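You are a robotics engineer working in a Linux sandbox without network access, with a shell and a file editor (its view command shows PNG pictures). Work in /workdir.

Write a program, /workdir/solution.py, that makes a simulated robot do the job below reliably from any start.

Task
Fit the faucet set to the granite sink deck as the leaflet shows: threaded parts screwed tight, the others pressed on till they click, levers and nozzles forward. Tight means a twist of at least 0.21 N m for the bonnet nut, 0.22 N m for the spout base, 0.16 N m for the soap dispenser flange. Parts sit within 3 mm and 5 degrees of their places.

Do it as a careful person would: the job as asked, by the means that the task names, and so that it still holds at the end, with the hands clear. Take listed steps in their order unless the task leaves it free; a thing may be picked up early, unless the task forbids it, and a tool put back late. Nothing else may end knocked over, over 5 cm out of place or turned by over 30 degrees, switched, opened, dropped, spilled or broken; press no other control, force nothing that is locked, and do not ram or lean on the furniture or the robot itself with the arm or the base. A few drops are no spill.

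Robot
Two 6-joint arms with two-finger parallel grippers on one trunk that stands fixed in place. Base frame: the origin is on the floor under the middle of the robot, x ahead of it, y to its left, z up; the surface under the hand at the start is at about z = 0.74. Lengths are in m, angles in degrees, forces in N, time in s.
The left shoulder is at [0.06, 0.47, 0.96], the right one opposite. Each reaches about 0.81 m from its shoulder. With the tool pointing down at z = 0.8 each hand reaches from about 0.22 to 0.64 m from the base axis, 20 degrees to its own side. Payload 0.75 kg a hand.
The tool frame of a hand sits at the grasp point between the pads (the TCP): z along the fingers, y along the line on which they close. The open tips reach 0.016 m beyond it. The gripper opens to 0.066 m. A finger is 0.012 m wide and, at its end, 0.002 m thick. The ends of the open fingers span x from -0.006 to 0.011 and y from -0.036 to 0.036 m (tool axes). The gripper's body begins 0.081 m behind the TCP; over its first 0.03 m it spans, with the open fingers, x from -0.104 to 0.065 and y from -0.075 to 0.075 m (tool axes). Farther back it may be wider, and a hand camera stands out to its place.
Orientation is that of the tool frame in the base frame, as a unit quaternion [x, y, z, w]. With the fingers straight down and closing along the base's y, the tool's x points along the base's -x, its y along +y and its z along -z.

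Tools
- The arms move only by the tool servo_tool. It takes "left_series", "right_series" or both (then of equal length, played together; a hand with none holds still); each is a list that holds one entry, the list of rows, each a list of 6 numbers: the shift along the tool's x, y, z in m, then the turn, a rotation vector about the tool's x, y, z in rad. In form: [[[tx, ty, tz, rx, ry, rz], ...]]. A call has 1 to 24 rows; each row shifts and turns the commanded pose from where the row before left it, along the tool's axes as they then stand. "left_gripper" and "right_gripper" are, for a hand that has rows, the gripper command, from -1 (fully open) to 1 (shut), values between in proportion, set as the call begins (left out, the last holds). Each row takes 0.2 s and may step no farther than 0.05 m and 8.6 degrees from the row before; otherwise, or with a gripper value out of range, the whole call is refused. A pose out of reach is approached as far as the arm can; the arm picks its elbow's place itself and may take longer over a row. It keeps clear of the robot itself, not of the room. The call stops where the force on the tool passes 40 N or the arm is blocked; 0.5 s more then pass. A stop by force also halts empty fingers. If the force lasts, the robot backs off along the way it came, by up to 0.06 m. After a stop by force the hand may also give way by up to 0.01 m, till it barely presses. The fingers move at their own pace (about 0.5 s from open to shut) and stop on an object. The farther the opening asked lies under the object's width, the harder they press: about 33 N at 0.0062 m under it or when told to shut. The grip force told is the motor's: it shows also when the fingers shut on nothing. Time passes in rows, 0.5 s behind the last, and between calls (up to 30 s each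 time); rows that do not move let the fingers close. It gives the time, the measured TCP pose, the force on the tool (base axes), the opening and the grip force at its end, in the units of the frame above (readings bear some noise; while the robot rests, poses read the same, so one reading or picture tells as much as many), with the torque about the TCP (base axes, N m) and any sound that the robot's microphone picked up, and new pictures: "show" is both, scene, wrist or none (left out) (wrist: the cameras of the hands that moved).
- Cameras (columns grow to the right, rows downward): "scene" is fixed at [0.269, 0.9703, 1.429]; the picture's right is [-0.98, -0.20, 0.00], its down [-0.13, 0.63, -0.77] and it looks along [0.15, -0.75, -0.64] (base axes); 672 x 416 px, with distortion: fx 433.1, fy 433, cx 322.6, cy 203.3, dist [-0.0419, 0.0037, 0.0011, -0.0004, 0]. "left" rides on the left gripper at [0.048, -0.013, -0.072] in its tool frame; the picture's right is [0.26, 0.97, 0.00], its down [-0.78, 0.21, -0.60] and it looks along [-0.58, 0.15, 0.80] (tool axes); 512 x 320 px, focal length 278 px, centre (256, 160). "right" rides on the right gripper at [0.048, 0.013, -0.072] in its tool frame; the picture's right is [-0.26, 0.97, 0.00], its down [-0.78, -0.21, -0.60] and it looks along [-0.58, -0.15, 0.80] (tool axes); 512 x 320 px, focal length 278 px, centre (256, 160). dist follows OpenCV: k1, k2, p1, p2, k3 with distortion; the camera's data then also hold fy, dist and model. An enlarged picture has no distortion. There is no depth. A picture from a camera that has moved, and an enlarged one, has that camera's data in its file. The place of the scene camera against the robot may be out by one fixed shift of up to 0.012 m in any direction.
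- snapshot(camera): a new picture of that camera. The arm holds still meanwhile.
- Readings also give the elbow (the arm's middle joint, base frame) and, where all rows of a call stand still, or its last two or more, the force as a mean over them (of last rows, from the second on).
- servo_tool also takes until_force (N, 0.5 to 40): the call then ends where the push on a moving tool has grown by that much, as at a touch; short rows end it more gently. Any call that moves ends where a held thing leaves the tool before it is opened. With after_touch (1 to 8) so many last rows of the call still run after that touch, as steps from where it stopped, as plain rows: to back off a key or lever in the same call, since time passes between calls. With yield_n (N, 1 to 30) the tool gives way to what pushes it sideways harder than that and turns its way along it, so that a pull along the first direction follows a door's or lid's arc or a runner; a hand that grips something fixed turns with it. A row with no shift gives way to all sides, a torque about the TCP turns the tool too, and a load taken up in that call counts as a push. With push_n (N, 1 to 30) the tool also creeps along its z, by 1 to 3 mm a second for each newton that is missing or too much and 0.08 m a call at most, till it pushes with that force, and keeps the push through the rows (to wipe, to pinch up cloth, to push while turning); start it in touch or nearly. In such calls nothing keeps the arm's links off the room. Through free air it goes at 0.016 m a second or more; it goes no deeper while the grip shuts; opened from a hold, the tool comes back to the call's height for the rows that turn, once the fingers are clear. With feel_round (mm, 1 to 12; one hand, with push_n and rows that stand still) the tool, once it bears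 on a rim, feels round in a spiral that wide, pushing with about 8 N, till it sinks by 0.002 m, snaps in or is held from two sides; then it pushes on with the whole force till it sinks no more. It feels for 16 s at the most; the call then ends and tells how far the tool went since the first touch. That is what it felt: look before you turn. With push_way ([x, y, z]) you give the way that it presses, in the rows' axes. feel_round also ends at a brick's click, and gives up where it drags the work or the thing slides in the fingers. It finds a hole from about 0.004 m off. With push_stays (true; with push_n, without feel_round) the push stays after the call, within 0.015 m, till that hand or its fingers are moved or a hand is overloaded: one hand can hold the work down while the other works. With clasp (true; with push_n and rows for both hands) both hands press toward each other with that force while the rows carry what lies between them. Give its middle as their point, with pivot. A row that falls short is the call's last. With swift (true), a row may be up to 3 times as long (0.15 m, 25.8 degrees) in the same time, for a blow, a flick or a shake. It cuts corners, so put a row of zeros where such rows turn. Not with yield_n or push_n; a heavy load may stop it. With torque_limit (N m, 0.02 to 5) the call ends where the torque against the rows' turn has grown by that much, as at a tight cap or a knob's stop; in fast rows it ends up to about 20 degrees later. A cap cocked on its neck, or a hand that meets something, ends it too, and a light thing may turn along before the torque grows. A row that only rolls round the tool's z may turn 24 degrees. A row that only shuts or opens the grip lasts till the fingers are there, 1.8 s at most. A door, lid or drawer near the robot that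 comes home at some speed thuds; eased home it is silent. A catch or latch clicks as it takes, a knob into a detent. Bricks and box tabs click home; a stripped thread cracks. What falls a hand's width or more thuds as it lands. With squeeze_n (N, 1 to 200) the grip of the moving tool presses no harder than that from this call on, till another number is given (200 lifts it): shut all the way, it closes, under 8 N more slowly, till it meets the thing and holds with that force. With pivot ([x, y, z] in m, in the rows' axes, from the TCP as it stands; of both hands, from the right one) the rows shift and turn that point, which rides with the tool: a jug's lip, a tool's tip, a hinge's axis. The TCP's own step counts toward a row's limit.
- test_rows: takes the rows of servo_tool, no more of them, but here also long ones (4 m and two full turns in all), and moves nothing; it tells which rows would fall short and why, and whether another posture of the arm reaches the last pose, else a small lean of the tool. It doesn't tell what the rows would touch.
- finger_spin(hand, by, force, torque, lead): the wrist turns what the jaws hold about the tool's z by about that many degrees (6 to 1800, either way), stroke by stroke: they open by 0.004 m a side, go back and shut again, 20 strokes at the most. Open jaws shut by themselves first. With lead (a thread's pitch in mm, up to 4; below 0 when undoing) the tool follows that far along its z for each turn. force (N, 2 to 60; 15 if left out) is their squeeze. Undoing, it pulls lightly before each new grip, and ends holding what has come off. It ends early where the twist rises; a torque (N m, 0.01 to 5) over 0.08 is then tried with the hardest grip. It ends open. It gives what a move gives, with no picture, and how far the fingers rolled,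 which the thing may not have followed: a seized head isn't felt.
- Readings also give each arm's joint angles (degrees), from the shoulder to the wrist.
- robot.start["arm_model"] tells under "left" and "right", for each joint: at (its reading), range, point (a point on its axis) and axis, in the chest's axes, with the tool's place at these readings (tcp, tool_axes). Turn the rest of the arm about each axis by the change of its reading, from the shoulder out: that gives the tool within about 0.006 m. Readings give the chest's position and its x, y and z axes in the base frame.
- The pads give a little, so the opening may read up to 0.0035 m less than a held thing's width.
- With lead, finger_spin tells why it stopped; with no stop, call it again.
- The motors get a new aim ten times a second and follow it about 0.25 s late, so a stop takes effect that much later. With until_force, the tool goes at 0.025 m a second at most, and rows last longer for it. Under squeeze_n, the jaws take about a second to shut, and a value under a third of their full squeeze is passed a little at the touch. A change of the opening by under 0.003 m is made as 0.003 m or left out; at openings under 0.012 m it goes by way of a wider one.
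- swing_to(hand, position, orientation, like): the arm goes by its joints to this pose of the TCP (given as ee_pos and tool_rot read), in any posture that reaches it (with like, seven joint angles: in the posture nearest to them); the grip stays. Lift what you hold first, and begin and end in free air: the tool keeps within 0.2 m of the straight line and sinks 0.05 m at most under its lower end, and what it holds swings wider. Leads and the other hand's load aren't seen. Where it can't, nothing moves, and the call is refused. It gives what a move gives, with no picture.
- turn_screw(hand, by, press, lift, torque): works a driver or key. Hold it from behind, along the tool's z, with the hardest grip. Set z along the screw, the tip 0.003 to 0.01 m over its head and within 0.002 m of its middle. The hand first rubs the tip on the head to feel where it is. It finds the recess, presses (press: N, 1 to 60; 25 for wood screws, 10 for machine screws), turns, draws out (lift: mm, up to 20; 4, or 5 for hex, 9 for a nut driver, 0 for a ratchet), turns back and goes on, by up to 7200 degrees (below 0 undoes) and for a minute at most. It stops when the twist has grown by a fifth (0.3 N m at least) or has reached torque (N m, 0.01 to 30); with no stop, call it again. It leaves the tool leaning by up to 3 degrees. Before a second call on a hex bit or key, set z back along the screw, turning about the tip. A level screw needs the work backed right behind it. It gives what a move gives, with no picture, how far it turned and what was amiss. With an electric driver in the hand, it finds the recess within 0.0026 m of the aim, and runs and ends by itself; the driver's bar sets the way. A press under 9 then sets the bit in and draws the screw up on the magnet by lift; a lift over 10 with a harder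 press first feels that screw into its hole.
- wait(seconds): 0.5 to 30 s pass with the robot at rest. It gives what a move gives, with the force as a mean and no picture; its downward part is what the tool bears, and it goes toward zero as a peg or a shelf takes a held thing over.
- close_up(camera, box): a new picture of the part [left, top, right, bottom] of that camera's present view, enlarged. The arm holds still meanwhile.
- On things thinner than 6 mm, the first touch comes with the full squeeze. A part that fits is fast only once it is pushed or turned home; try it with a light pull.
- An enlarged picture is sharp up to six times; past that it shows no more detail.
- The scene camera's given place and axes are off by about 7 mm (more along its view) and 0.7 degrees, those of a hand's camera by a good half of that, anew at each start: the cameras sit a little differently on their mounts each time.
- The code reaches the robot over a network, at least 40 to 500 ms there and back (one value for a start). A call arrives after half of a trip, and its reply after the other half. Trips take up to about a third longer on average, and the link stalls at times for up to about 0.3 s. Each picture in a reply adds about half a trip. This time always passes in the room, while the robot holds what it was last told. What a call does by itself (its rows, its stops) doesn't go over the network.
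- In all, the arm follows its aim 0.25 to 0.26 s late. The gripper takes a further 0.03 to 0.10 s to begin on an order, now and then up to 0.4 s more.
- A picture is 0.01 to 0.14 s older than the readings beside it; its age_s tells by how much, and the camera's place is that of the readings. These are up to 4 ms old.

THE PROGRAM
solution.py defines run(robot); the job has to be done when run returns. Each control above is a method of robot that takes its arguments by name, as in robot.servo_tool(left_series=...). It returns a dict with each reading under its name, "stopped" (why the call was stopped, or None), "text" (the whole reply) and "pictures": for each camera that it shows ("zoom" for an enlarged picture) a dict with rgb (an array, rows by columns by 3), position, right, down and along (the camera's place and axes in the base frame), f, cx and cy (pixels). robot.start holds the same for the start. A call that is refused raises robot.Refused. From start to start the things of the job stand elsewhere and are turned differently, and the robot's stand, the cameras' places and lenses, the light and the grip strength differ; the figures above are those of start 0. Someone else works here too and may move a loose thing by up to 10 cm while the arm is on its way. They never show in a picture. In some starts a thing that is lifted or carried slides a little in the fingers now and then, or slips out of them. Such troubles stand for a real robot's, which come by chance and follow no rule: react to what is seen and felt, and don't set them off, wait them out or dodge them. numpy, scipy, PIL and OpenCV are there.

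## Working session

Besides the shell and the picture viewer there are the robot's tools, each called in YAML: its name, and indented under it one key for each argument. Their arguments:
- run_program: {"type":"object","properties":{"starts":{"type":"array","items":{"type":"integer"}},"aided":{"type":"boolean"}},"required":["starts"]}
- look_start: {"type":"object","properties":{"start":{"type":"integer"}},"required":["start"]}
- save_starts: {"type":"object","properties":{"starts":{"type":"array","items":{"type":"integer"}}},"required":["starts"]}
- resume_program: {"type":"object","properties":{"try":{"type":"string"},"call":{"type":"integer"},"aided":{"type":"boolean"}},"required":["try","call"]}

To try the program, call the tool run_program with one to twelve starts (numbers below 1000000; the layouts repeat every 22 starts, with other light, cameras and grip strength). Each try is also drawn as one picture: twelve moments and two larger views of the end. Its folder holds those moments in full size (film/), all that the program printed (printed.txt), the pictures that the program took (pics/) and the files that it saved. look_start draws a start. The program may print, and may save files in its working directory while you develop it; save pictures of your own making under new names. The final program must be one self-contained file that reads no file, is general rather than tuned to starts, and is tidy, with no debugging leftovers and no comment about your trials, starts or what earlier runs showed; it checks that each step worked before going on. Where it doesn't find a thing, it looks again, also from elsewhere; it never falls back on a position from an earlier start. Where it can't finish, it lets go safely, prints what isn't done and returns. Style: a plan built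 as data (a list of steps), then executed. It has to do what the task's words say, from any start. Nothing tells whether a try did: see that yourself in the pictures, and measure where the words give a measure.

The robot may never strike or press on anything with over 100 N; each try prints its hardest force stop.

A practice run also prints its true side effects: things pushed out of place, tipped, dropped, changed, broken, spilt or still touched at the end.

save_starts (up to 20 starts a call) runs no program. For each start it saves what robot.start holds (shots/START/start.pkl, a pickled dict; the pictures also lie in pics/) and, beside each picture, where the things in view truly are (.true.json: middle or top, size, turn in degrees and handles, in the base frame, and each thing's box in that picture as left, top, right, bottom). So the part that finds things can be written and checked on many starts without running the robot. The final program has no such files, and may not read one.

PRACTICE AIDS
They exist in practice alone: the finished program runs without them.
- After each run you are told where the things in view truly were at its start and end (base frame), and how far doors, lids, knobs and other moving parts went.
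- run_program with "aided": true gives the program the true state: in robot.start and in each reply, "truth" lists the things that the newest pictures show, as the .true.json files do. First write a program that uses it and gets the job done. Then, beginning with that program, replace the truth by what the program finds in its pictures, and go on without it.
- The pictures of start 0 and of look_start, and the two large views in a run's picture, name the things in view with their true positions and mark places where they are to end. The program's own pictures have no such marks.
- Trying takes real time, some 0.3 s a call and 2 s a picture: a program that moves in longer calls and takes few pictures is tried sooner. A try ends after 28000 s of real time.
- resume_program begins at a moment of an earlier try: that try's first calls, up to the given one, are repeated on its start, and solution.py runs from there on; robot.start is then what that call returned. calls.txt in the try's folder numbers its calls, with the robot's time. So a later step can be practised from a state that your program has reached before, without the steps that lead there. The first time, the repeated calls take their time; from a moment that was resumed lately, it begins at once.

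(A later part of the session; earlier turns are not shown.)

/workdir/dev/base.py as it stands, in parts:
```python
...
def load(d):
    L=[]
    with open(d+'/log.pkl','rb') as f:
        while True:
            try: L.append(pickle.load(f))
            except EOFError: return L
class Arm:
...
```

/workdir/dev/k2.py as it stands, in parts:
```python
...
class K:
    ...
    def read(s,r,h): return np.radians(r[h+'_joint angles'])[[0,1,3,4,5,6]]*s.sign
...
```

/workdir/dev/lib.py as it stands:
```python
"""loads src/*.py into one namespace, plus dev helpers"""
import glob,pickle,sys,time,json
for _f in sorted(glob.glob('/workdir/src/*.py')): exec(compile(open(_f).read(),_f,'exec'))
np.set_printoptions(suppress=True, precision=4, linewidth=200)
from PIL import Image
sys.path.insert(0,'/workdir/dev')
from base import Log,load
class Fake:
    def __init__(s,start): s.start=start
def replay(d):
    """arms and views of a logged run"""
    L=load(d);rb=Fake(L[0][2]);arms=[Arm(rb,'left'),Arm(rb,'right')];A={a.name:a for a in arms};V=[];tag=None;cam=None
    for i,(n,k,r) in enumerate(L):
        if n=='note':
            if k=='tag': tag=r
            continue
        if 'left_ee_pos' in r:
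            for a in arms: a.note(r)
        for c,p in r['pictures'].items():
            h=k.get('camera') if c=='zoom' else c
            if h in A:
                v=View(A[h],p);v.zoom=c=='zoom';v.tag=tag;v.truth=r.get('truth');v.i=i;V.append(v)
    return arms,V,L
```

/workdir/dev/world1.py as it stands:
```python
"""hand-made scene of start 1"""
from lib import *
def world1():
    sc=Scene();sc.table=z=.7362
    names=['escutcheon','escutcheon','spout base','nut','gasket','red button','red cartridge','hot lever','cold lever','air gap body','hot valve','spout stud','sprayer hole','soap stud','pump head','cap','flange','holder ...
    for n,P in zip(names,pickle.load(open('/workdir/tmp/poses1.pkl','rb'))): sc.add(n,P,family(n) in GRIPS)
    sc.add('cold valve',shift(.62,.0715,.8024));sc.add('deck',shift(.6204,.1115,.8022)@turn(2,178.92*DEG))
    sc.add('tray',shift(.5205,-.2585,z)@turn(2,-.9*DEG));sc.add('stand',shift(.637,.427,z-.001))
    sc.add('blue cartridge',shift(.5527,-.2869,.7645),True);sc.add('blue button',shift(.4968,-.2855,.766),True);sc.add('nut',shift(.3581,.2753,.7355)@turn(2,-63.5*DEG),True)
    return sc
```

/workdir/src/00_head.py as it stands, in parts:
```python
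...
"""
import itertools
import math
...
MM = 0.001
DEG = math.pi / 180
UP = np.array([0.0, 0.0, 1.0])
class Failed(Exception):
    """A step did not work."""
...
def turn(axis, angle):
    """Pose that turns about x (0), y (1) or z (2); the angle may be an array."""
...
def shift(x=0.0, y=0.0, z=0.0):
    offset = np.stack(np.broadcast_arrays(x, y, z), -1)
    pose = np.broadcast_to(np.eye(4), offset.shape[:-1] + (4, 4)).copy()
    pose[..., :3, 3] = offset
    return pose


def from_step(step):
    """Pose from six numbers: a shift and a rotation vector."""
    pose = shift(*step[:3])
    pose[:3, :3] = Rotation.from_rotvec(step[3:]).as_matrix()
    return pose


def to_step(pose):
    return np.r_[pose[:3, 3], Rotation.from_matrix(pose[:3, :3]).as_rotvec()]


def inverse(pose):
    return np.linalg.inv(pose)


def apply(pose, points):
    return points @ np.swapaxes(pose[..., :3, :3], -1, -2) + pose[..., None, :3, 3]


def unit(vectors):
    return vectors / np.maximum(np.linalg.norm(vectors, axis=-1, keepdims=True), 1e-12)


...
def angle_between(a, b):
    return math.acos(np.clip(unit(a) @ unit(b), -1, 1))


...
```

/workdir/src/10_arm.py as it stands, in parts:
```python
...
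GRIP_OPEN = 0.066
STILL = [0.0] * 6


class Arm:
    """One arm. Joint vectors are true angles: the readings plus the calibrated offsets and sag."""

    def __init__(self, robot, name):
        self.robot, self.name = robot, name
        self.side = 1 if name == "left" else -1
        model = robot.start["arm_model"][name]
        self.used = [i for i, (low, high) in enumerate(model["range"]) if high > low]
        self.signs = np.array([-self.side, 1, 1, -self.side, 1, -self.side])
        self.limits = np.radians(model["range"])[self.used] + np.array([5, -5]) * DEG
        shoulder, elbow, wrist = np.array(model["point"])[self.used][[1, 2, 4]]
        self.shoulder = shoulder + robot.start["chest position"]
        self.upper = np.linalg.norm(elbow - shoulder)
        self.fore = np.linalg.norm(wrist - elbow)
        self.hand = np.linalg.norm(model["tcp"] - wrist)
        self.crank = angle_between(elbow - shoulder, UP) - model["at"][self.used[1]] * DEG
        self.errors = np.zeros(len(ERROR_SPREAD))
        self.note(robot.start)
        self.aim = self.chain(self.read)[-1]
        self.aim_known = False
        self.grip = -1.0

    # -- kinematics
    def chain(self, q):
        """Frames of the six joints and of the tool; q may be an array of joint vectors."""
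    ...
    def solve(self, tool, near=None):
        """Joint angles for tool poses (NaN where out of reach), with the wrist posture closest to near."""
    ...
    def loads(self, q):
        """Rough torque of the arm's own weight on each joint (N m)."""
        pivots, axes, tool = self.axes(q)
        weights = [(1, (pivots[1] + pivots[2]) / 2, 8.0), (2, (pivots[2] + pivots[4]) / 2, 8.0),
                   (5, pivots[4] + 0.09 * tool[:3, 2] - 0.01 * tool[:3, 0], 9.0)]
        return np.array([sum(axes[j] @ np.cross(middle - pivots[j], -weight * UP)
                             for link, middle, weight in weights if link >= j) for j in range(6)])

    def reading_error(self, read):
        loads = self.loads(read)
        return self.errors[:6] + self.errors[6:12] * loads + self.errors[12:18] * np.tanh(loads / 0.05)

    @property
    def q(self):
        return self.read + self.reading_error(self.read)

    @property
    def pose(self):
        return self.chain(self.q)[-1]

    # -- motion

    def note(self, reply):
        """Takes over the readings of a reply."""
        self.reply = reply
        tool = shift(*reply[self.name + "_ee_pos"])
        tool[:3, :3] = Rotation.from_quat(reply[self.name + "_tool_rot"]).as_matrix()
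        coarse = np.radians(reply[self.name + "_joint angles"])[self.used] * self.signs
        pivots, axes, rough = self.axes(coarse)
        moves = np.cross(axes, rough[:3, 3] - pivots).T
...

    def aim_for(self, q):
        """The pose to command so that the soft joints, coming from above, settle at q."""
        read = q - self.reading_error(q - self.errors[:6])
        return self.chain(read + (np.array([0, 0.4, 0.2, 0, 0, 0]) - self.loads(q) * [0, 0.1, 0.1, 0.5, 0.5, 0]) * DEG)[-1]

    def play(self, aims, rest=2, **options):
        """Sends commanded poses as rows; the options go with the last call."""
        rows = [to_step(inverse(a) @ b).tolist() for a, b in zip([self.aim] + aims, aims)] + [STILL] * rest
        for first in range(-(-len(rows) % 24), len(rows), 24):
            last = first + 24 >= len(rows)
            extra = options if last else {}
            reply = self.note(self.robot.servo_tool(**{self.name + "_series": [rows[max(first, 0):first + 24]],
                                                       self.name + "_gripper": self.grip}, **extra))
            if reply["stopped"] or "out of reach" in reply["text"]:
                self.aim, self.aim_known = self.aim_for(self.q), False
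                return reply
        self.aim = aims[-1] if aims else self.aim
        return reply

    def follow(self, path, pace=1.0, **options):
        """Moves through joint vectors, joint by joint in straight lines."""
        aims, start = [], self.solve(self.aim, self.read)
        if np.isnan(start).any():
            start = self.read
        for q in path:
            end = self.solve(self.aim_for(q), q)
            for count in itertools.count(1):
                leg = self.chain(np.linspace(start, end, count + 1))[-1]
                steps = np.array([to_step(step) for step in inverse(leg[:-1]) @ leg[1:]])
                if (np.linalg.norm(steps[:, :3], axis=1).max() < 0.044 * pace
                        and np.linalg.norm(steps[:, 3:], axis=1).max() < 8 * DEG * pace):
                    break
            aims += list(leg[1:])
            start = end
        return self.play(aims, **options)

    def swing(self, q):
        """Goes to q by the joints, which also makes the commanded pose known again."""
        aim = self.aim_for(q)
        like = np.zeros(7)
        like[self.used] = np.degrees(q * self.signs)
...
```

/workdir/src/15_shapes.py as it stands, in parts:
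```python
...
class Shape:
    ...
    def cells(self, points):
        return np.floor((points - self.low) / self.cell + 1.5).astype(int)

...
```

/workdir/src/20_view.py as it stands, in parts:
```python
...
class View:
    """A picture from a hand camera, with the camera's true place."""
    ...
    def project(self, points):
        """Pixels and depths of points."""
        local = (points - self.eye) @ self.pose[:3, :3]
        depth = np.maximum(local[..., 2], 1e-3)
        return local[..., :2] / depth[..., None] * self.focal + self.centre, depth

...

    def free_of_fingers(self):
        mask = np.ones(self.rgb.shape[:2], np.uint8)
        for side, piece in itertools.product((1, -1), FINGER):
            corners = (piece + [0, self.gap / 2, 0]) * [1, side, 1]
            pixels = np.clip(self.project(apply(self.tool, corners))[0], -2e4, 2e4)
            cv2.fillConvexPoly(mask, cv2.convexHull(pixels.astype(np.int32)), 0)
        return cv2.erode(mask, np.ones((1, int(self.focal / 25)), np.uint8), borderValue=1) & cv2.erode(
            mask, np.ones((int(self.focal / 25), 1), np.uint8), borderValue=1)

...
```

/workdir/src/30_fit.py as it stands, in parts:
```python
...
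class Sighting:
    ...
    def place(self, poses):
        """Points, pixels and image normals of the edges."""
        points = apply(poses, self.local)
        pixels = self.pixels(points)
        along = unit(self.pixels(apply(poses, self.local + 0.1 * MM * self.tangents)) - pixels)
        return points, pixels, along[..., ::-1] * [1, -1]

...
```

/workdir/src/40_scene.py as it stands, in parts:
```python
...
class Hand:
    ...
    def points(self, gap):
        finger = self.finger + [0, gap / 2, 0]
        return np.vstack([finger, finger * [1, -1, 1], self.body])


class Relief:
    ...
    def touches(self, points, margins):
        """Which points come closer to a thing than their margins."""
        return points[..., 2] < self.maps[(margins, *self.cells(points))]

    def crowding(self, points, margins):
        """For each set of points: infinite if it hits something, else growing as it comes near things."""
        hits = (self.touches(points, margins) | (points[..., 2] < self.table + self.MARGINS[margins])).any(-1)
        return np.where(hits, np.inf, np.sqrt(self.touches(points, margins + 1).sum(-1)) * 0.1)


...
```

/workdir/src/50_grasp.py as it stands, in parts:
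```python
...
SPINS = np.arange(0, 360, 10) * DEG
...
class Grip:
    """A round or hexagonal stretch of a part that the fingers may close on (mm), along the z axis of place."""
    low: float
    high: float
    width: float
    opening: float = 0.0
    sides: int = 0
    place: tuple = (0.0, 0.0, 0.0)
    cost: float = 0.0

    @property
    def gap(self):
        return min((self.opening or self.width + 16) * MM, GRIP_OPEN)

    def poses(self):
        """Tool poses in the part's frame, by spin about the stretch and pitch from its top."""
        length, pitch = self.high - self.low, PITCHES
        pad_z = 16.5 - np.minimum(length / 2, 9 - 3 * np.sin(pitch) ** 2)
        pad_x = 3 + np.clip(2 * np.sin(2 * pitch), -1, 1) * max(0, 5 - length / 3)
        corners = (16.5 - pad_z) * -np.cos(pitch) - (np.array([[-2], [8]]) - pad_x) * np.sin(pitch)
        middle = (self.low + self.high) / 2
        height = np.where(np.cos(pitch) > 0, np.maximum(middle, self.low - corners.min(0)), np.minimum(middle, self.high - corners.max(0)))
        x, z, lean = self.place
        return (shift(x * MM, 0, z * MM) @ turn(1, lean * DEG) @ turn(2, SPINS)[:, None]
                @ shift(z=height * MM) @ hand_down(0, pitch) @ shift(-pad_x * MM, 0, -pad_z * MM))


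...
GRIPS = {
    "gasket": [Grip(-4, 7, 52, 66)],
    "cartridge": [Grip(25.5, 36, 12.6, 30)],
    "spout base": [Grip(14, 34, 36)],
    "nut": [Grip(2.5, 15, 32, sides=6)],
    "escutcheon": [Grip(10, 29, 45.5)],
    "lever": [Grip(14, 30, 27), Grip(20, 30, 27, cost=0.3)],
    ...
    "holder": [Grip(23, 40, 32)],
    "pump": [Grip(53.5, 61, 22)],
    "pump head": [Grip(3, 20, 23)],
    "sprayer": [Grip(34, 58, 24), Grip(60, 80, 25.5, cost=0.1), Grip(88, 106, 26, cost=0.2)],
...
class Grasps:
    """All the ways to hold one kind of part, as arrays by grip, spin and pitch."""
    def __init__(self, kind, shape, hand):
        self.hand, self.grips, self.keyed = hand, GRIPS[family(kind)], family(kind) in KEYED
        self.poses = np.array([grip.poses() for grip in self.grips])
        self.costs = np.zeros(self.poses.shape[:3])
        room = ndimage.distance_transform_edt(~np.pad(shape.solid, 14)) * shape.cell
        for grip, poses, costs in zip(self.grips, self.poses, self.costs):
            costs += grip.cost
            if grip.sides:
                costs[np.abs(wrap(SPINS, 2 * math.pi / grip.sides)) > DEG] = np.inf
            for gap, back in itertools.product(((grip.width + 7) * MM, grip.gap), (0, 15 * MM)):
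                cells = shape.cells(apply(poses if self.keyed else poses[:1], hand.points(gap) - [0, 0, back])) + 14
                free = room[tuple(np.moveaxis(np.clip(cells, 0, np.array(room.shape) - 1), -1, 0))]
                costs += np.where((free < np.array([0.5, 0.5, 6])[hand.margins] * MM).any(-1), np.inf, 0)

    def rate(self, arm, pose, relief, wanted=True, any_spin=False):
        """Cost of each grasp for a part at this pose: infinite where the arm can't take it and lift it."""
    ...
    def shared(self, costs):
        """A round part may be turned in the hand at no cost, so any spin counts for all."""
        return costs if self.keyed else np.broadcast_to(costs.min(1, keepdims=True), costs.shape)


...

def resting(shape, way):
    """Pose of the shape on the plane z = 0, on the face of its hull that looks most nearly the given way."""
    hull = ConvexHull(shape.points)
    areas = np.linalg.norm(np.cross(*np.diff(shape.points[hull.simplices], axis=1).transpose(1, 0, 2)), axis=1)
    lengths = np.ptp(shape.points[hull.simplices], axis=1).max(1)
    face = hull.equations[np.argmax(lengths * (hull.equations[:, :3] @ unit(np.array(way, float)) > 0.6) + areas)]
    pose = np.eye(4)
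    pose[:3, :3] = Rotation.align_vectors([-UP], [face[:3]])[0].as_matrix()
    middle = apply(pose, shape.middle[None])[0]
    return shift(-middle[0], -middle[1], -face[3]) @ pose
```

```bash
cd /workdir; cat > tmp/fr.py <<'E'
import sys; sys.path.insert(0,'/workdir/dev')
from lib import *
for d in sys.argv[1:]:
    L=load(d);rb=Fake(L[0][2]);arms=[Arm(rb,'left'),Arm(rb,'right')];D={a.name:[] for a in arms}
    for n,k,r in L[1:]:
        if n=='note' or 'left_ee_pos' not in r: continue
        for a in arms:
            a.note(r)
            if n=='swing_to' and k['hand']==a.name: a.aim=shift(*k['position']);a.aim[:3,:3]=Rotation.from_quat(k['orientation']).as_matrix();a.aim_known=True
            if n=='servo_tool' and a.name+'_series' in k:
                path=[a.aim]
                for row in k[a.name+'_series'][0]:
                    if any(row): path.append(path[-1]@from_step(np.array(row)))
                a.aim=path[-1]
                if r['stopped'] or 'out of reach' in r['text']: a.aim_known=False
                if len(path)>3 and a.aim_known and not any(k[a.name+'_series'][0][-1]):
                    q=a.solve(np.array(path[-4:]),a.read);D[a.name].append(np.r_[q[-1]-a.read,q[-1]-q[0],a.loads(a.read)])
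    for nme,X in D.items():
        X=np.array(X);print(d,nme,len(X))
        if len(X)<10: continue
        for j in range(6):
            m=np.abs(X[:,6+j])>1.5*DEG;y=X[m,j]/DEG;s=np.sign(X[m,6+j]);g=X[m,12+j];A=np.c_[g,s,s*np.abs(g)]
            c=np.linalg.lstsq(A,y,rcond=1e-6)[0];print('  j',j,m.sum(),'sag,fric,fric*load',c.round(3),'res',np.std(y-A@c).round(3),'load',np.percentile(g,[5,95]).round(1))
E
python3 tmp/fr.py runs/010_start1 runs/011_start1 | tail -28; grep -o '"text".*' /dev/null; python3 - <<'E'
import sys; sys.path.insert(0,'/workdir/dev')
import json,glob,math
for s in range(20):
    T={}
    for f in glob.glob(f'/workdir/shots/{s}/pics/*.true.json'):
        for t in json.load(open(f))['things']: T[t['name']]=t
    o=''
    for n in('granite sink deck','soap pump','side sprayer','gooseneck spout'):
        if n in T:
            t=T[n];c=t['centre'];sd=1 if c[1]>0 else -1;o+=f" {n[-6:]} {c[0]:.2f},{c[1]:.2f} y{t['yaw']:.0f} D{math.hypot(c[0]-.06,c[1]-.47*sd):.2f}"
    print(s,o)
E
```

```text
runs/010_start1 left 63
  j 0 55 sag,fric,fric*load [0.    0.174 0.   ] res 0.175 load [0. 0.]
  j 1 51 sag,fric,fric*load [-0.202  0.474  0.071] res 0.345 load [1.6 9. ]
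  j 2 53 sag,fric,fric*load [-0.038  1.131 -0.213] res 0.531 load [3.5 4.1]
  j 3 50 sag,fric,fric*load [-0.764  0.056  0.106] res 0.183 load [-0.4  0.4]
  j 4 51 sag,fric,fric*load [-0.653  0.018  0.611] res 0.307 load [-0.1  0.5]
  j 5 61 sag,fric,fric*load [10.028  0.137  4.349] res 0.287 load [-0.  0.]
runs/010_start1 right 57
  j 0 53 sag,fric,fric*load [0.  0.1 0. ] res 0.235 load [0. 0.]
  j 1 44 sag,fric,fric*load [-0.153  0.445  0.085] res 0.242 load [1.6 9.3]
  j 2 51 sag,fric,fric*load [-0.215  0.764 -0.066] res 0.37 load [3.4 4.1]
  j 3 49 sag,fric,fric*load [-0.4    0.147 -0.006] res 0.168 load [-0.5  0.4]
  j 4 47 sag,fric,fric*load [0.795 0.264 0.835] res 0.315 load [-0.3  0.4]
  j 5 56 sag,fric,fric*load [ 0.643  0.205 -5.408] res 0.354 load [-0.  0.]
runs/011_start1 left 32
  j 0 25 sag,fric,fric*load [0.    0.091 0.   ] res 0.208 load [0. 0.]
  j 1 26 sag,fric,fric*load [-0.166  0.238  0.119] res 0.252 load [1.6 8.3]
  j 2 26 sag,fric,fric*load [-0.158 -0.435  0.277] res 0.398 load [3.  4.1]
  j 3 22 sag,fric,fric*load [-0.439  0.038  0.119] res 0.187 load [-0.4  0.5]
  j 4 27 sag,fric,fric*load [-0.745  0.208 -0.034] res 0.252 load [-0.3  0.2]
  j 5 30 sag,fric,fric*load [ 0.66   0.161 -3.198] res 0.223 load [-0.  0.]
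runs/011_start1 right 16
  j 0 15 sag,fric,fric*load [0.    0.238 0.   ] res 0.148 load [0. 0.]
  j 1 14 sag,fric,fric*load [-0.19   0.387  0.089] res 0.22 load [1.6 7.9]
  j 2 15 sag,fric,fric*load [-0.078 -0.018  0.128] res 0.257 load [3.1 4. ]
  j 3 10 sag,fric,fric*load [ 0.558 -0.008  2.023] res 0.185 load [-0.4  0. ]
  j 4 15 sag,fric,fric*load [-0.083  0.121  0.731] res 0.197 load [-0.3  0.3]
  j 5 16 sag,fric,fric*load [-46.956   0.261  45.189] res 0.259 load [-0.  0.]
0  k deck 0.61,0.18 y91 D0.63 p pump 0.47,-0.32 y33 D0.44 prayer 0.34,0.55 y39 D0.29  spout 0.58,0.52 y-88 D0.53
1  k deck 0.63,0.11 y-91 D0.67 p pump 0.73,-0.30 y-171 D0.70 prayer 0.48,0.21 y-79 D0.49  spout 0.68,0.42 y-90 D0.62
2  k deck 0.55,0.01 y-90 D0.68 p pump 0.70,-0.46 y-132 D0.64 prayer 0.32,0.34 y92 D0.30  spout 0.56,0.34 y-91 D0.51
3  k deck 0.54,0.18 y-83 D0.56 p pump 0.31,-0.07 y-19 D0.47 prayer 0.50,0.66 y-30 D0.48  spout 0.55,0.52 y-88 D0.49
4  k deck 0.56,0.17 y-90 D0.58 p pump 0.62,-0.30 y-112 D0.59 prayer 0.38,0.54 y-156 D0.32  spout 0.61,0.51 y-91 D0.55
5  k deck 0.51,0.01 y-90 D0.64 p pump 0.30,-0.27 y-162 D0.32 prayer 0.45,0.48 y-23 D0.39  spout 0.49,0.36 y-90 D0.45
6  k deck 0.51,0.01 y-90 D0.64 p pump 0.63,-0.14 y-91 D0.66 prayer 0.47,0.47 y-33 D0.42  spout 0.52,0.34 y-93 D0.48
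7  k deck 0.60,-0.07 y-92 D0.67 p pump 0.59,-0.49 y167 D0.53 prayer 0.36,0.38 y-3 D0.31  spout 0.60,0.27 y-83 D0.57
8  k deck 0.56,0.05 y-90 D0.65 p pump 0.72,-0.37 y76 D0.67 prayer 0.67,0.38 y-120 D0.62  spout 0.55,0.38 y-81 D0.49
9  k deck 0.60,0.07 y-90 D0.68 p pump 0.69,-0.33 y139 D0.64 prayer 0.44,0.28 y22 D0.42  spout 0.63,0.44 y-95 D0.57
10  k deck 0.58,0.10 y-89 D0.64 p pump 0.70,-0.18 y118 D0.70 prayer 0.42,0.56 y-31 D0.38  spout 0.57,0.44 y-91 D0.51
11  k deck 0.50,0.21 y-92 D0.51 p pump 0.29,-0.18 y-18 D0.37 prayer 0.35,0.69 y-144 D0.37  spout 0.62,0.57 y-125 D0.57
12  k deck 0.56,-0.09 y-90 D0.63 p pump 0.66,-0.29 y-161 D0.63 prayer 0.58,0.23 y135 D0.57  spout 0.52,0.30 y-89 D0.50
13  k deck 0.61,0.09 y-88 D0.67 p pump 0.69,-0.31 y-22 D0.65 prayer 0.53,0.59 y29 D0.48  spout 0.61,0.45 y-89 D0.55
14  k deck 0.53,0.04 y-92 D0.64 p pump 0.49,-0.44 y-90 D0.43 prayer 0.27,0.30 y-136 D0.27  spout 0.58,0.40 y-83 D0.52
15  k deck 0.56,0.06 y-90 D0.64 p pump 0.73,-0.30 y156 D0.69 prayer 0.52,0.53 y-61 D0.46  spout 0.54,0.41 y-90 D0.49
16  k deck 0.49,0.02 y-89 D0.62 p pump 0.63,-0.36 y-179 D0.58 prayer 0.37,0.44 y2 D0.31  spout 0.54,0.38 y-89 D0.49
17  k deck 0.51,0.07 y-90 D0.60 p pump 0.41,-0.41 y97 D0.35 prayer 0.25,0.41 y-72 D0.20  spout 0.49,0.41 y-91 D0.44
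18  k deck 0.56,0.01 y-90 D0.67 p pump 0.31,-0.32 y-81 D0.30 prayer 0.44,0.41 y130 D0.39  spout 0.55,0.34 y-80 D0.51
19  k deck 0.59,-0.04 y-94 D0.68 p pump 0.74,-0.42 y-49 D0.68 prayer 0.46,0.15 y-127 D0.51  spout 0.61,0.28 y-86 D0.59
```

```bash
cd /workdir; python3 - <<'E'
s=open('/workdir/src/10_arm.py').read()
s=s[:s.index("    def aim_for(self, q):")]+'''    def aim_for(self, q):
        """The pose to command so that the soft joints, moving their present way, get to q."""
        loads = self.loads(q)
        lead = (FRICTION + FRICTION_BY_LOAD * np.abs(loads)) * self.way - SAG * loads
        return self.chain(q - self.reading_error(q - self.errors[:6]) + lead + self.trim)[-1]

    def call(self, rows, **options):
        """One servo call. If it is cut short or steers by itself, the commanded pose has to be guessed."""
        reply = self.note(self.robot.servo_tool(**{self.name + "_series": [rows], self.name + "_gripper": self.grip}, **options))
        self.cut_short = bool(reply["stopped"]) or "out of reach" in reply["text"]
        if self.cut_short or "push_n" in options:
            self.goal, self.aim_known = self.q, False
            self.aim = self.aim_for(self.goal)
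        return reply

    def play(self, path, rest=2, show="none", **options):
        """Moves through joint vectors that lie close together, one row for each."""
        rows = []
        for q in path:
            self.way = np.clip(self.way + (q - self.goal) / (0.1 * DEG), -1, 1)
            self.goal, aim = q, self.aim_for(q)
            step = to_step(inverse(self.aim) @ aim)
            count = int(max(np.linalg.norm(step[:3]) / 0.048, np.linalg.norm(step[3:]) / (8.4 * DEG))) + 1
            poses = [from_step(step * k / count) for k in range(count + 1)]
            rows += [to_step(inverse(a) @ b).tolist() for a, b in zip(poses, poses[1:])]
            self.aim = aim
        rows += [STILL] * rest
        for first in range(-(-len(rows) % 24), len(rows), 24):
            self.call(rows[max(first, 0):first + 24], show=show if first + 24 == len(rows) else "none", **options)
            if self.cut_short:
                break
        return self.reply

    def legs(self, vias, pace=1.0):
        """Joint vectors from the present goal through the vias, about a row apart."""
        path = [self.goal]
        for q in vias:
            tools = self.chain(np.linspace(path[-1], q, 9))[-1]
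            steps = np.array([to_step(step) for step in inverse(tools[:-1]) @ tools[1:]])
            rows = max(np.linalg.norm(steps[:, :3], axis=1).max() / 0.04, np.linalg.norm(steps[:, 3:], axis=1).max() / (7.5 * DEG))
            path += list(np.linspace(path[-1], q, int(8 * rows / pace) + 2)[1:])
        return path[1:]

    def through(self, tools):
        """Joint vectors for a series of tool poses."""
        path = [self.goal]
        for tool in tools:
            path.append(self.solve(tool, path[-1]))
        if np.isnan(path).any():
            raise Failed("out of reach")
        return path[1:]

    def glide(self, tool, step=0.012, **options):
        """Moves the tool in a straight line."""
        start = self.target
        change = to_step(inverse(start) @ tool)
        count = int(max(np.linalg.norm(change[:3]), np.linalg.norm(change[3:]) * 0.15) / step) + 1
        return self.play(self.through([start @ from_step(change * (k + 1) / count) for k in range(count)]), **options)

    def learn_trim(self, gain=0.8):
        """Corrects the following commands by what the arm now falls short of its goal."""
        self.trim = self.trim + gain * (self.goal - self.q)

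    def swing(self, q):
        """Goes to q by the joints, which also makes the commanded pose known again."""
        self.trim = np.zeros(6)
        aim = self.aim_for(q)
        like = np.zeros(7)
        like[self.used] = np.degrees(q * self.signs)
        self.note(self.robot.swing_to(hand=self.name, position=aim[:3, 3].tolist(), like=like.tolist(),
                                      orientation=Rotation.from_matrix(aim[:3, :3]).as_quat().tolist()))
        self.goal, self.aim, self.aim_known = q, aim, True

    def set_gap(self, gap):
        self.grip = float(np.clip(1 - 2 * gap / GRIP_OPEN, -1, 1))

    def fingers(self, gap, **options):
        self.set_gap(gap)
        return self.call([STILL] * 2, **options)

    def view(self):
        """The picture that came with the last move, or a new one."""
        if self.name not in self.reply["pictures"]:
            self.call([STILL], show="wrist")
        return View(self, self.reply["pictures"][self.name])
'''
s=s.replace('''        self.aim = self.chain(self.read)[-1]
        self.aim_known = False
        self.grip = -1.0
''','''        self.goal, self.way, self.trim = self.q, np.zeros(6), np.zeros(6)
        self.aim, self.aim_known, self.cut_short = self.aim_for(self.goal), False, False
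        self.grip = -1.0
''').replace('''STILL = [0.0] * 6
''','''STILL = [0.0] * 6
# How far a joint stays behind its command: by friction, by friction for each N m of load, and by sagging under it.
FRICTION = np.array([0.15, 0.42, 0.45, 0.1, 0.2, 0.2]) * DEG
FRICTION_BY_LOAD = np.array([0, 0.085, 0, 0, 0, 0]) * DEG
SAG = np.array([0, 0.18, 0.13, 0.5, 0.5, 0]) * DEG
''').replace('''    # -- motion
''','''    @property
    def target(self):
        """The pose at which the tool is meant to be."""
        return self.chain(self.goal)[-1]

    # -- motion
''')
open('/workdir/src/10_arm.py','w').write(s)

s=open('/workdir/src/20_view.py').read()
s=s.replace('''    def free_of_fingers(self):''','''    def within(self, frame):
        """This view with its camera placed in another frame."""
        moved = copy.copy(self)
        moved.pose = inverse(frame) @ self.pose
        moved.eye = moved.pose[:3, 3]
        return moved

    def enlarged(self, points):
        """A close-up of the points, taken from the same place."""
        pixels = np.clip(self.project(points)[0], 0, self.size)
        half = np.maximum(np.ptp(pixels, axis=0) / self.size * 0.55 + 0.03, 1 / 12).max() * self.size
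        if half[0] > 0.36 * self.size[0]:
            return self
        middle = np.clip((pixels.min(0) + pixels.max(0)) / 2, half, self.size - half)
        box = np.rint(np.r_[middle - half, middle + half]).astype(int).tolist()
        return View(self.arm, self.arm.robot.close_up(camera=self.arm.name, box=box)["pictures"]["zoom"])

    def free_of_fingers(self):''')
open('/workdir/src/20_view.py','w').write(s)
s=open('/workdir/src/00_head.py').read().replace("import itertools","import copy\nimport itertools");open('/workdir/src/00_head.py','w').write(s)

s=open('/workdir/src/50_grasp.py').read()
s=s[:s.index("def resting(")]+'''def rest_poses(shape, keyed):
    """The poses in which a shape can lie on the plane z = 0, with its middle over the origin."""
    weight = shape.low + (np.argwhere(shape.solid).mean(0) - 1) * shape.cell
    faces = ConvexHull(shape.points).equations
    if not keyed:
        faces = faces[(np.abs(faces[:, 1]) < 0.1) & (faces[:, 0] < 0.01)]
    heights, poses, taken = -(faces[:, :3] @ weight + faces[:, 3]), [], []
    for index in np.argsort(heights):
        down = faces[index, :3]
        near = faces[:, :3] @ down > math.cos(14 * DEG)
        drops = ((shape.points[::5] - weight) @ unit(down + 0.06 * np.vstack([np.eye(3), -np.eye(3)])).T).max(0)
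        if (heights[index] < min(heights[near].min(), drops.min() + 0.1 * MM) + 0.05 * MM
                and all(down @ other < math.cos(25 * DEG) for other in taken)):
            taken.append(down)
            pose = turn(1, math.acos(np.clip(-down[2], -1, 1)))
            pose = pose @ turn(2, -math.atan2(down[1], down[0])) if abs(down[2]) < 0.999 else pose
            middle = apply(pose, shape.middle[None])[0]
            poses.append(shift(-middle[0], -middle[1], -faces[index, 3]) @ pose)
    return poses
'''
s=s.replace('''"pump": [Grip(53.5, 61, 22)],''','''"pump": [Grip(53.5, 61, 22, 32), Grip(62.5, 78, 7, 17, cost=0.3), Grip(30, 50, 12, 22, cost=0.3)],''')
open('/workdir/src/50_grasp.py','w').write(s)
E
cat > src/60_route.py <<'E'
# ---------------------------------------------------------------- routes

@dataclass
class Move:
    """Take a part with this arm and grasp, and bring it to the pose."""
    cost: float
    arm: Arm = None
    grip: Grip = None
    grasp: np.ndarray = None
    pose: np.ndarray = None
    final: bool = False


def stroke_costs(costs, steps):
    """Cost of starting at each spin and turning clockwise by so many steps of spin."""
    return np.mean([np.roll(costs, k, 1) for k in range(steps + 1)], 0)


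class Router:
    """Chooses the arm and grasp that get a part to its goal, if need be by way of a free spot on the table."""

    def __init__(self, scene, arms):
        self.scene, self.arms, self.known = scene, arms, {}

    def grasps(self, thing):
        if thing.kind not in self.known:
            self.known[thing.kind] = Grasps(thing.kind, thing.shape, self.scene.hand)
        return self.known[thing.kind]

    def best(self, grasps, arm, taking, leaving, pose, final):
        """The cheapest move, given the costs of the grasps at both ends."""
        total = taking + grasps.shared(leaving)
        grip, spin, pitch = np.unravel_index(total.argmin(), total.shape)
        if not grasps.keyed:
            pose = pose @ turn(2, SPINS[leaving[grip, :, pitch].argmin()] - SPINS[spin])
        return Move(total.min(), arm, grasps.grips[grip], grasps.poses[grip, spin, pitch], pose, final)

    def spots(self, relief, radius):
        """Free places among the things on the table, the roomiest first."""
        area = ConvexHull(self.scene.area).equations
        grid = np.stack(np.meshgrid(np.arange(0.27, 0.6, 0.006), np.arange(-0.5, 0.5, 0.006)), -1).reshape(-1, 2)
        grid = grid[(grid @ area[:, :2].T + area[:, 2] < -radius / 2).all(1)]
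        room = cv2.distanceTransform((relief.maps[0] < relief.table).astype(np.uint8), cv2.DIST_L2, 5)[relief.cells(grid)] * relief.CELL
        spots = []
        for index in np.argsort(np.abs(grid[:, 1]) / 6 - np.minimum(room, radius + 0.04)):
            if room[index] > radius and all(np.linalg.norm(grid[index] - spot) > 0.045 for spot in spots):
                spots.append(grid[index])
        return spots[:24]

    def next_move(self, thing, goal, threaded=False):
        grasps, relief = self.grasps(thing), self.scene.relief(thing)
        taking = {arm: grasps.rate(arm, thing.pose, relief) for arm in self.arms}
        fitting = {arm: grasps.rate(arm, goal, relief, any_spin=not grasps.keyed) for arm in self.arms}
        if threaded:
            fitting = {arm: np.minimum(stroke_costs(costs, 6), stroke_costs(costs, 3) + 1.5) for arm, costs in fitting.items()}
        best = min((self.best(grasps, arm, taking[arm], fitting[arm], goal, True) for arm in self.arms), key=lambda move: move.cost)
        takers = [arm for arm in self.arms if np.isfinite(taking[arm]).any()]
        fitters = [arm for arm in self.arms if np.isfinite(fitting[arm]).any()]
        detour = 2.5
        for spot in self.spots(relief, 0.02):
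            for rest in grasps.rests:
                upright = rest[2, 2] > 0.99
                for yaw in SPINS[::3] if grasps.keyed or not upright else [0]:
                    if best.cost < detour + 1.5:
                        return best
                    pose = shift(*spot, relief.table) @ turn(2, yaw) @ rest
                    if relief.touches(apply(pose, thing.shape.surface[::7]), 2).any():
                        continue
                    for arm in takers:
                        wanted = np.isfinite(grasps.shared(taking[arm]))
                        move = self.best(grasps, arm, taking[arm], grasps.rate(arm, pose, relief, wanted, not grasps.keyed), pose, False)
                        if move.cost + detour > best.cost:
                            continue
                        onward = min((grasps.rate(other, pose, relief, np.isfinite(grasps.shared(fitting[other])), upright and not grasps.keyed)
                                      + grasps.shared(fitting[other])).min() for other in fitters)
                        progress = angle_between(thing.pose[:3, 2], UP) - angle_between(pose[:3, 2], UP)
                        move.cost += detour + min(onward, 30 - 5 * progress)
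                        best = min(best, move, key=lambda option: option.cost)
        if not np.isfinite(best.cost):
            raise Failed(f"no way to take the {thing.kind}")
        return best
E
sed -i 's/^        self.poses = np.array(\[grip.poses() for grip in self.grips\])/&\n        self.rests = rest_poses(shape, self.keyed)/' src/50_grasp.py
cat >> dev/world1.py <<'E'
_w=world1
def world1():
    sc=_w();sc.area=np.array([t.middle[:2] for t in sc.things]);sc.table=.7352;return sc
E
cat > tmp/t.py <<'E'
import sys; sys.path.insert(0,'/workdir/dev')
from world1 import *
arms,V,L=replay('runs/011_start1');sc=world1();ro=Router(sc,arms)
D=sc.first('deck').pose
G={'gasket':(-40,0),'red cartridge':(-120,1),'blue cartridge':(40,1),'spout base':(-40,3),'nut':(40,13),'escutcheon':(40,0),'hot lever':(-120,37),'cold lever':(40,37),'red button':(-120,61),'cap':(-200,20),'cover':(-200,0),'flange':(200,0),'holder':(120,-14),'pump':(200,-28),'pump head':(200,36),'sprayer':(120,-4),'spout':(-40,13)}
for k,(y,z) in G.items():
    t=time.time();th=sc.first(k);print(k,[(round(math.degrees(math.acos(r[2,2]))),round(r[2,3]*1e3,1)) for r in ro.grasps(th).rests],end=' ')
    try:
        m=ro.next_move(th,D@shift(0,y*MM,z*MM),k in('nut','spout base','flange'));print(m.arm.name,round(m.cost,1),m.final,m.pose[:3,3].round(2),m.pose[2,2].round(2),round(time.time()-t,1))
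    except Failed as e: print(e)
E
python3 tmp/t.py
```

```text
gasket [(180, np.float64(3.0)), (0, np.float64(0.0)), (90, np.float64(25.9))] Traceback (most recent call last):
  File "/workdir/tmp/t.py", line 9, in <module>
    m=ro.next_move(th,D@shift(0,y*MM,z*MM),k in('nut','spout base','flange'));print(m.arm.name,round(m.cost,1),m.final,m.pose[:3,3].round(2),m.pose[2,2].round(2),round(time.time()-t,1))
  File "/workdir/src/60_route.py", line 74, in next_move
    onward = min((grasps.rate(other, pose, relief, np.isfinite(grasps.shared(fitting[other])), upright and not grasps.keyed)
                  + grasps.shared(fitting[other])).min() for other in fitters)
ValueError: min() iterable argument is empty
```

```bash
cd /workdir; python3 - <<'E'
s=open('/workdir/src/40_scene.py').read()
s=s.replace('''        hits = (self.touches(points, margins) | (points[..., 2] < self.table + self.MARGINS[margins])).any(-1)
        return np.where(hits, np.inf, np.sqrt(self.touches(points, margins + 1).sum(-1)) * 0.1)''','''        lowest = (points[..., 2] - self.MARGINS[margins]).min(-1) + self.MARGINS[0] - self.table
        cost = 0.1 * np.sqrt(self.touches(points, margins + 1).sum(-1)) + np.maximum(1 - lowest / (2 * MM), 0)
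        return np.where(self.touches(points, margins).any(-1) | (lowest < -0.5 * MM), np.inf, cost)''')
open('/workdir/src/40_scene.py','w').write(s)
s=open('/workdir/src/50_grasp.py').read()
s=s.replace('[Grip(-4, 7, 52, 66)]','[Grip(-2, 5, 52, 66), Grip(0, 3, 52, 66, cost=1)]')
s=s.replace('''    return poses
''','''    return poses
''')
s=s.replace("if (heights[index] < min(heights[near].min(), drops.min() + 0.1 * MM) + 0.05 * MM","if (heights[index] < min(heights[near].min(), drops.min() + 0.1 * MM, 6 * heights.min()) + 0.05 * MM")
open('/workdir/src/50_grasp.py','w').write(s)
s=open('/workdir/src/60_route.py').read()
s=s.replace("grasps.rate(arm, pose, relief, wanted, not grasps.keyed), pose, False)","grasps.rate(arm, shift(z=2.5 * MM) @ pose, relief, wanted, not grasps.keyed), pose, False)")
s=s.replace("        detour = 2.5\n","""        if not takers or not fitters:
            raise Failed(f"no way to {'fit' if takers else 'take'} the {thing.kind}")
        detour = 2.5
""").replace("""        if not np.isfinite(best.cost):
            raise Failed(f"no way to take the {thing.kind}")""","""        if not np.isfinite(best.cost):
            raise Failed(f"no way to bring the {thing.kind}")""")
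open('/workdir/src/60_route.py','w').write(s)
E
sed -i "s/'gasket':(-40,0)/'gasket':(-40,6)/; s/round(r\[2,3\]\*1e3,1)/round(float(r[2,3])*1e3,1)/" tmp/t.py; python3 tmp/t.py
```

```text
gasket [(180, 3.0), (0, 0.0)] right 7.4 False [ 0.41 -0.1   0.74] 1.0 0.8
red cartridge [(80, 7.5), (0, 0.0), (180, 56.0)] right 3.5 False [ 0.5  -0.    0.74] 1.0 0.2
blue cartridge [(80, 7.5), (0, 0.0), (180, 56.0)] right 4.1 False [ 0.46 -0.02  0.74] 1.0 1.2
spout base [(0, 0.0), (105, 26.0), (180, 40.0)] right 3.7 False [ 0.49 -0.    0.74] 1.0 0.2
nut [(180, 16.0), (0, 0.0), (90, 16.0)] left 1.7 True [0.62 0.07 0.82] 1.0 0.1
escutcheon [(180, 36.0), (0, 0.0), (97, 25.8), (123, 34.7)] left 1.0 True [0.62 0.07 0.8 ] 1.0 0.2
hot lever [(93, 15.2), (93, 15.2), (176, 32.7), (120, 26.8), (49, 11.3), (94, 65.3)] left 0.6 True [0.62 0.23 0.84] 1.0 0.7
cold lever [(93, 15.2), (93, 15.2), (176, 32.7), (120, 26.8), (49, 11.3), (94, 65.3)] left 1.2 True [0.62 0.07 0.84] 1.0 0.7
red button [(134, 19.2), (90, 11.0), (0, 0.0)] right 3.9 False [ 0.5  -0.    0.74] 1.0 0.2
cap [(180, 16.0), (0, 0.0), (90, 17.7)] left 1.0 True [0.62 0.31 0.82] 1.0 0.2
cover [(90, 20.5), (178, 58.0), (0, 0.0)] left 3.5 True [0.62 0.31 0.8 ] 1.0 0.2
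flange [(0, 0.0), (180, 24.0), (139, 26.5)] right 1.8 True [ 0.62 -0.09  0.8 ] 1.0 0.2
holder [(180, 40.0), (105, 25.3), (0, 0.0), (56, 10.2)] right 2.2 True [ 0.62 -0.01  0.79] 1.0 0.2
pump [(81, 2.4), (180, 78.0), (0, 0.0)] no way to take the pump
pump head [(180, 22.4), (90, 11.5), (90, 11.5), (0, 0.0), (136, 22.4), (52, 9.0)] left 4.0 False [0.39 0.04 0.74] 1.0 2.5
sprayer [(89, 12.0), (89, 12.0), (90, 19.0), (77, 9.0), (148, 98.5), (170, 109.3), (0, 0.0)] left 33.0 False [0.45 0.18 0.75] 0.01 2.4
spout [(91, 14.1), (91, 14.1)] left 2.3 True [0.62 0.15 0.82] 1.0 1.5
```

```bash
cd /workdir; ls; wc -l src/*.py dev/*.py
```

```text
dev
pics
runs
shots
solution.py
src
start0
tmp
   86 src/00_head.py
  199 src/10_arm.py
  172 src/15_shapes.py
  180 src/20_view.py
    1 src/25_tmp.py
  109 src/30_fit.py
   92 src/40_scene.py
  132 src/50_grasp.py
   83 src/60_route.py
   74 dev/ba.py
   48 dev/base.py
   16 dev/draw.py
   31 dev/k2.py
   20 dev/kin.py
   23 dev/lib.py
   25 dev/rz.py
   13 dev/world1.py
 1304 total
```

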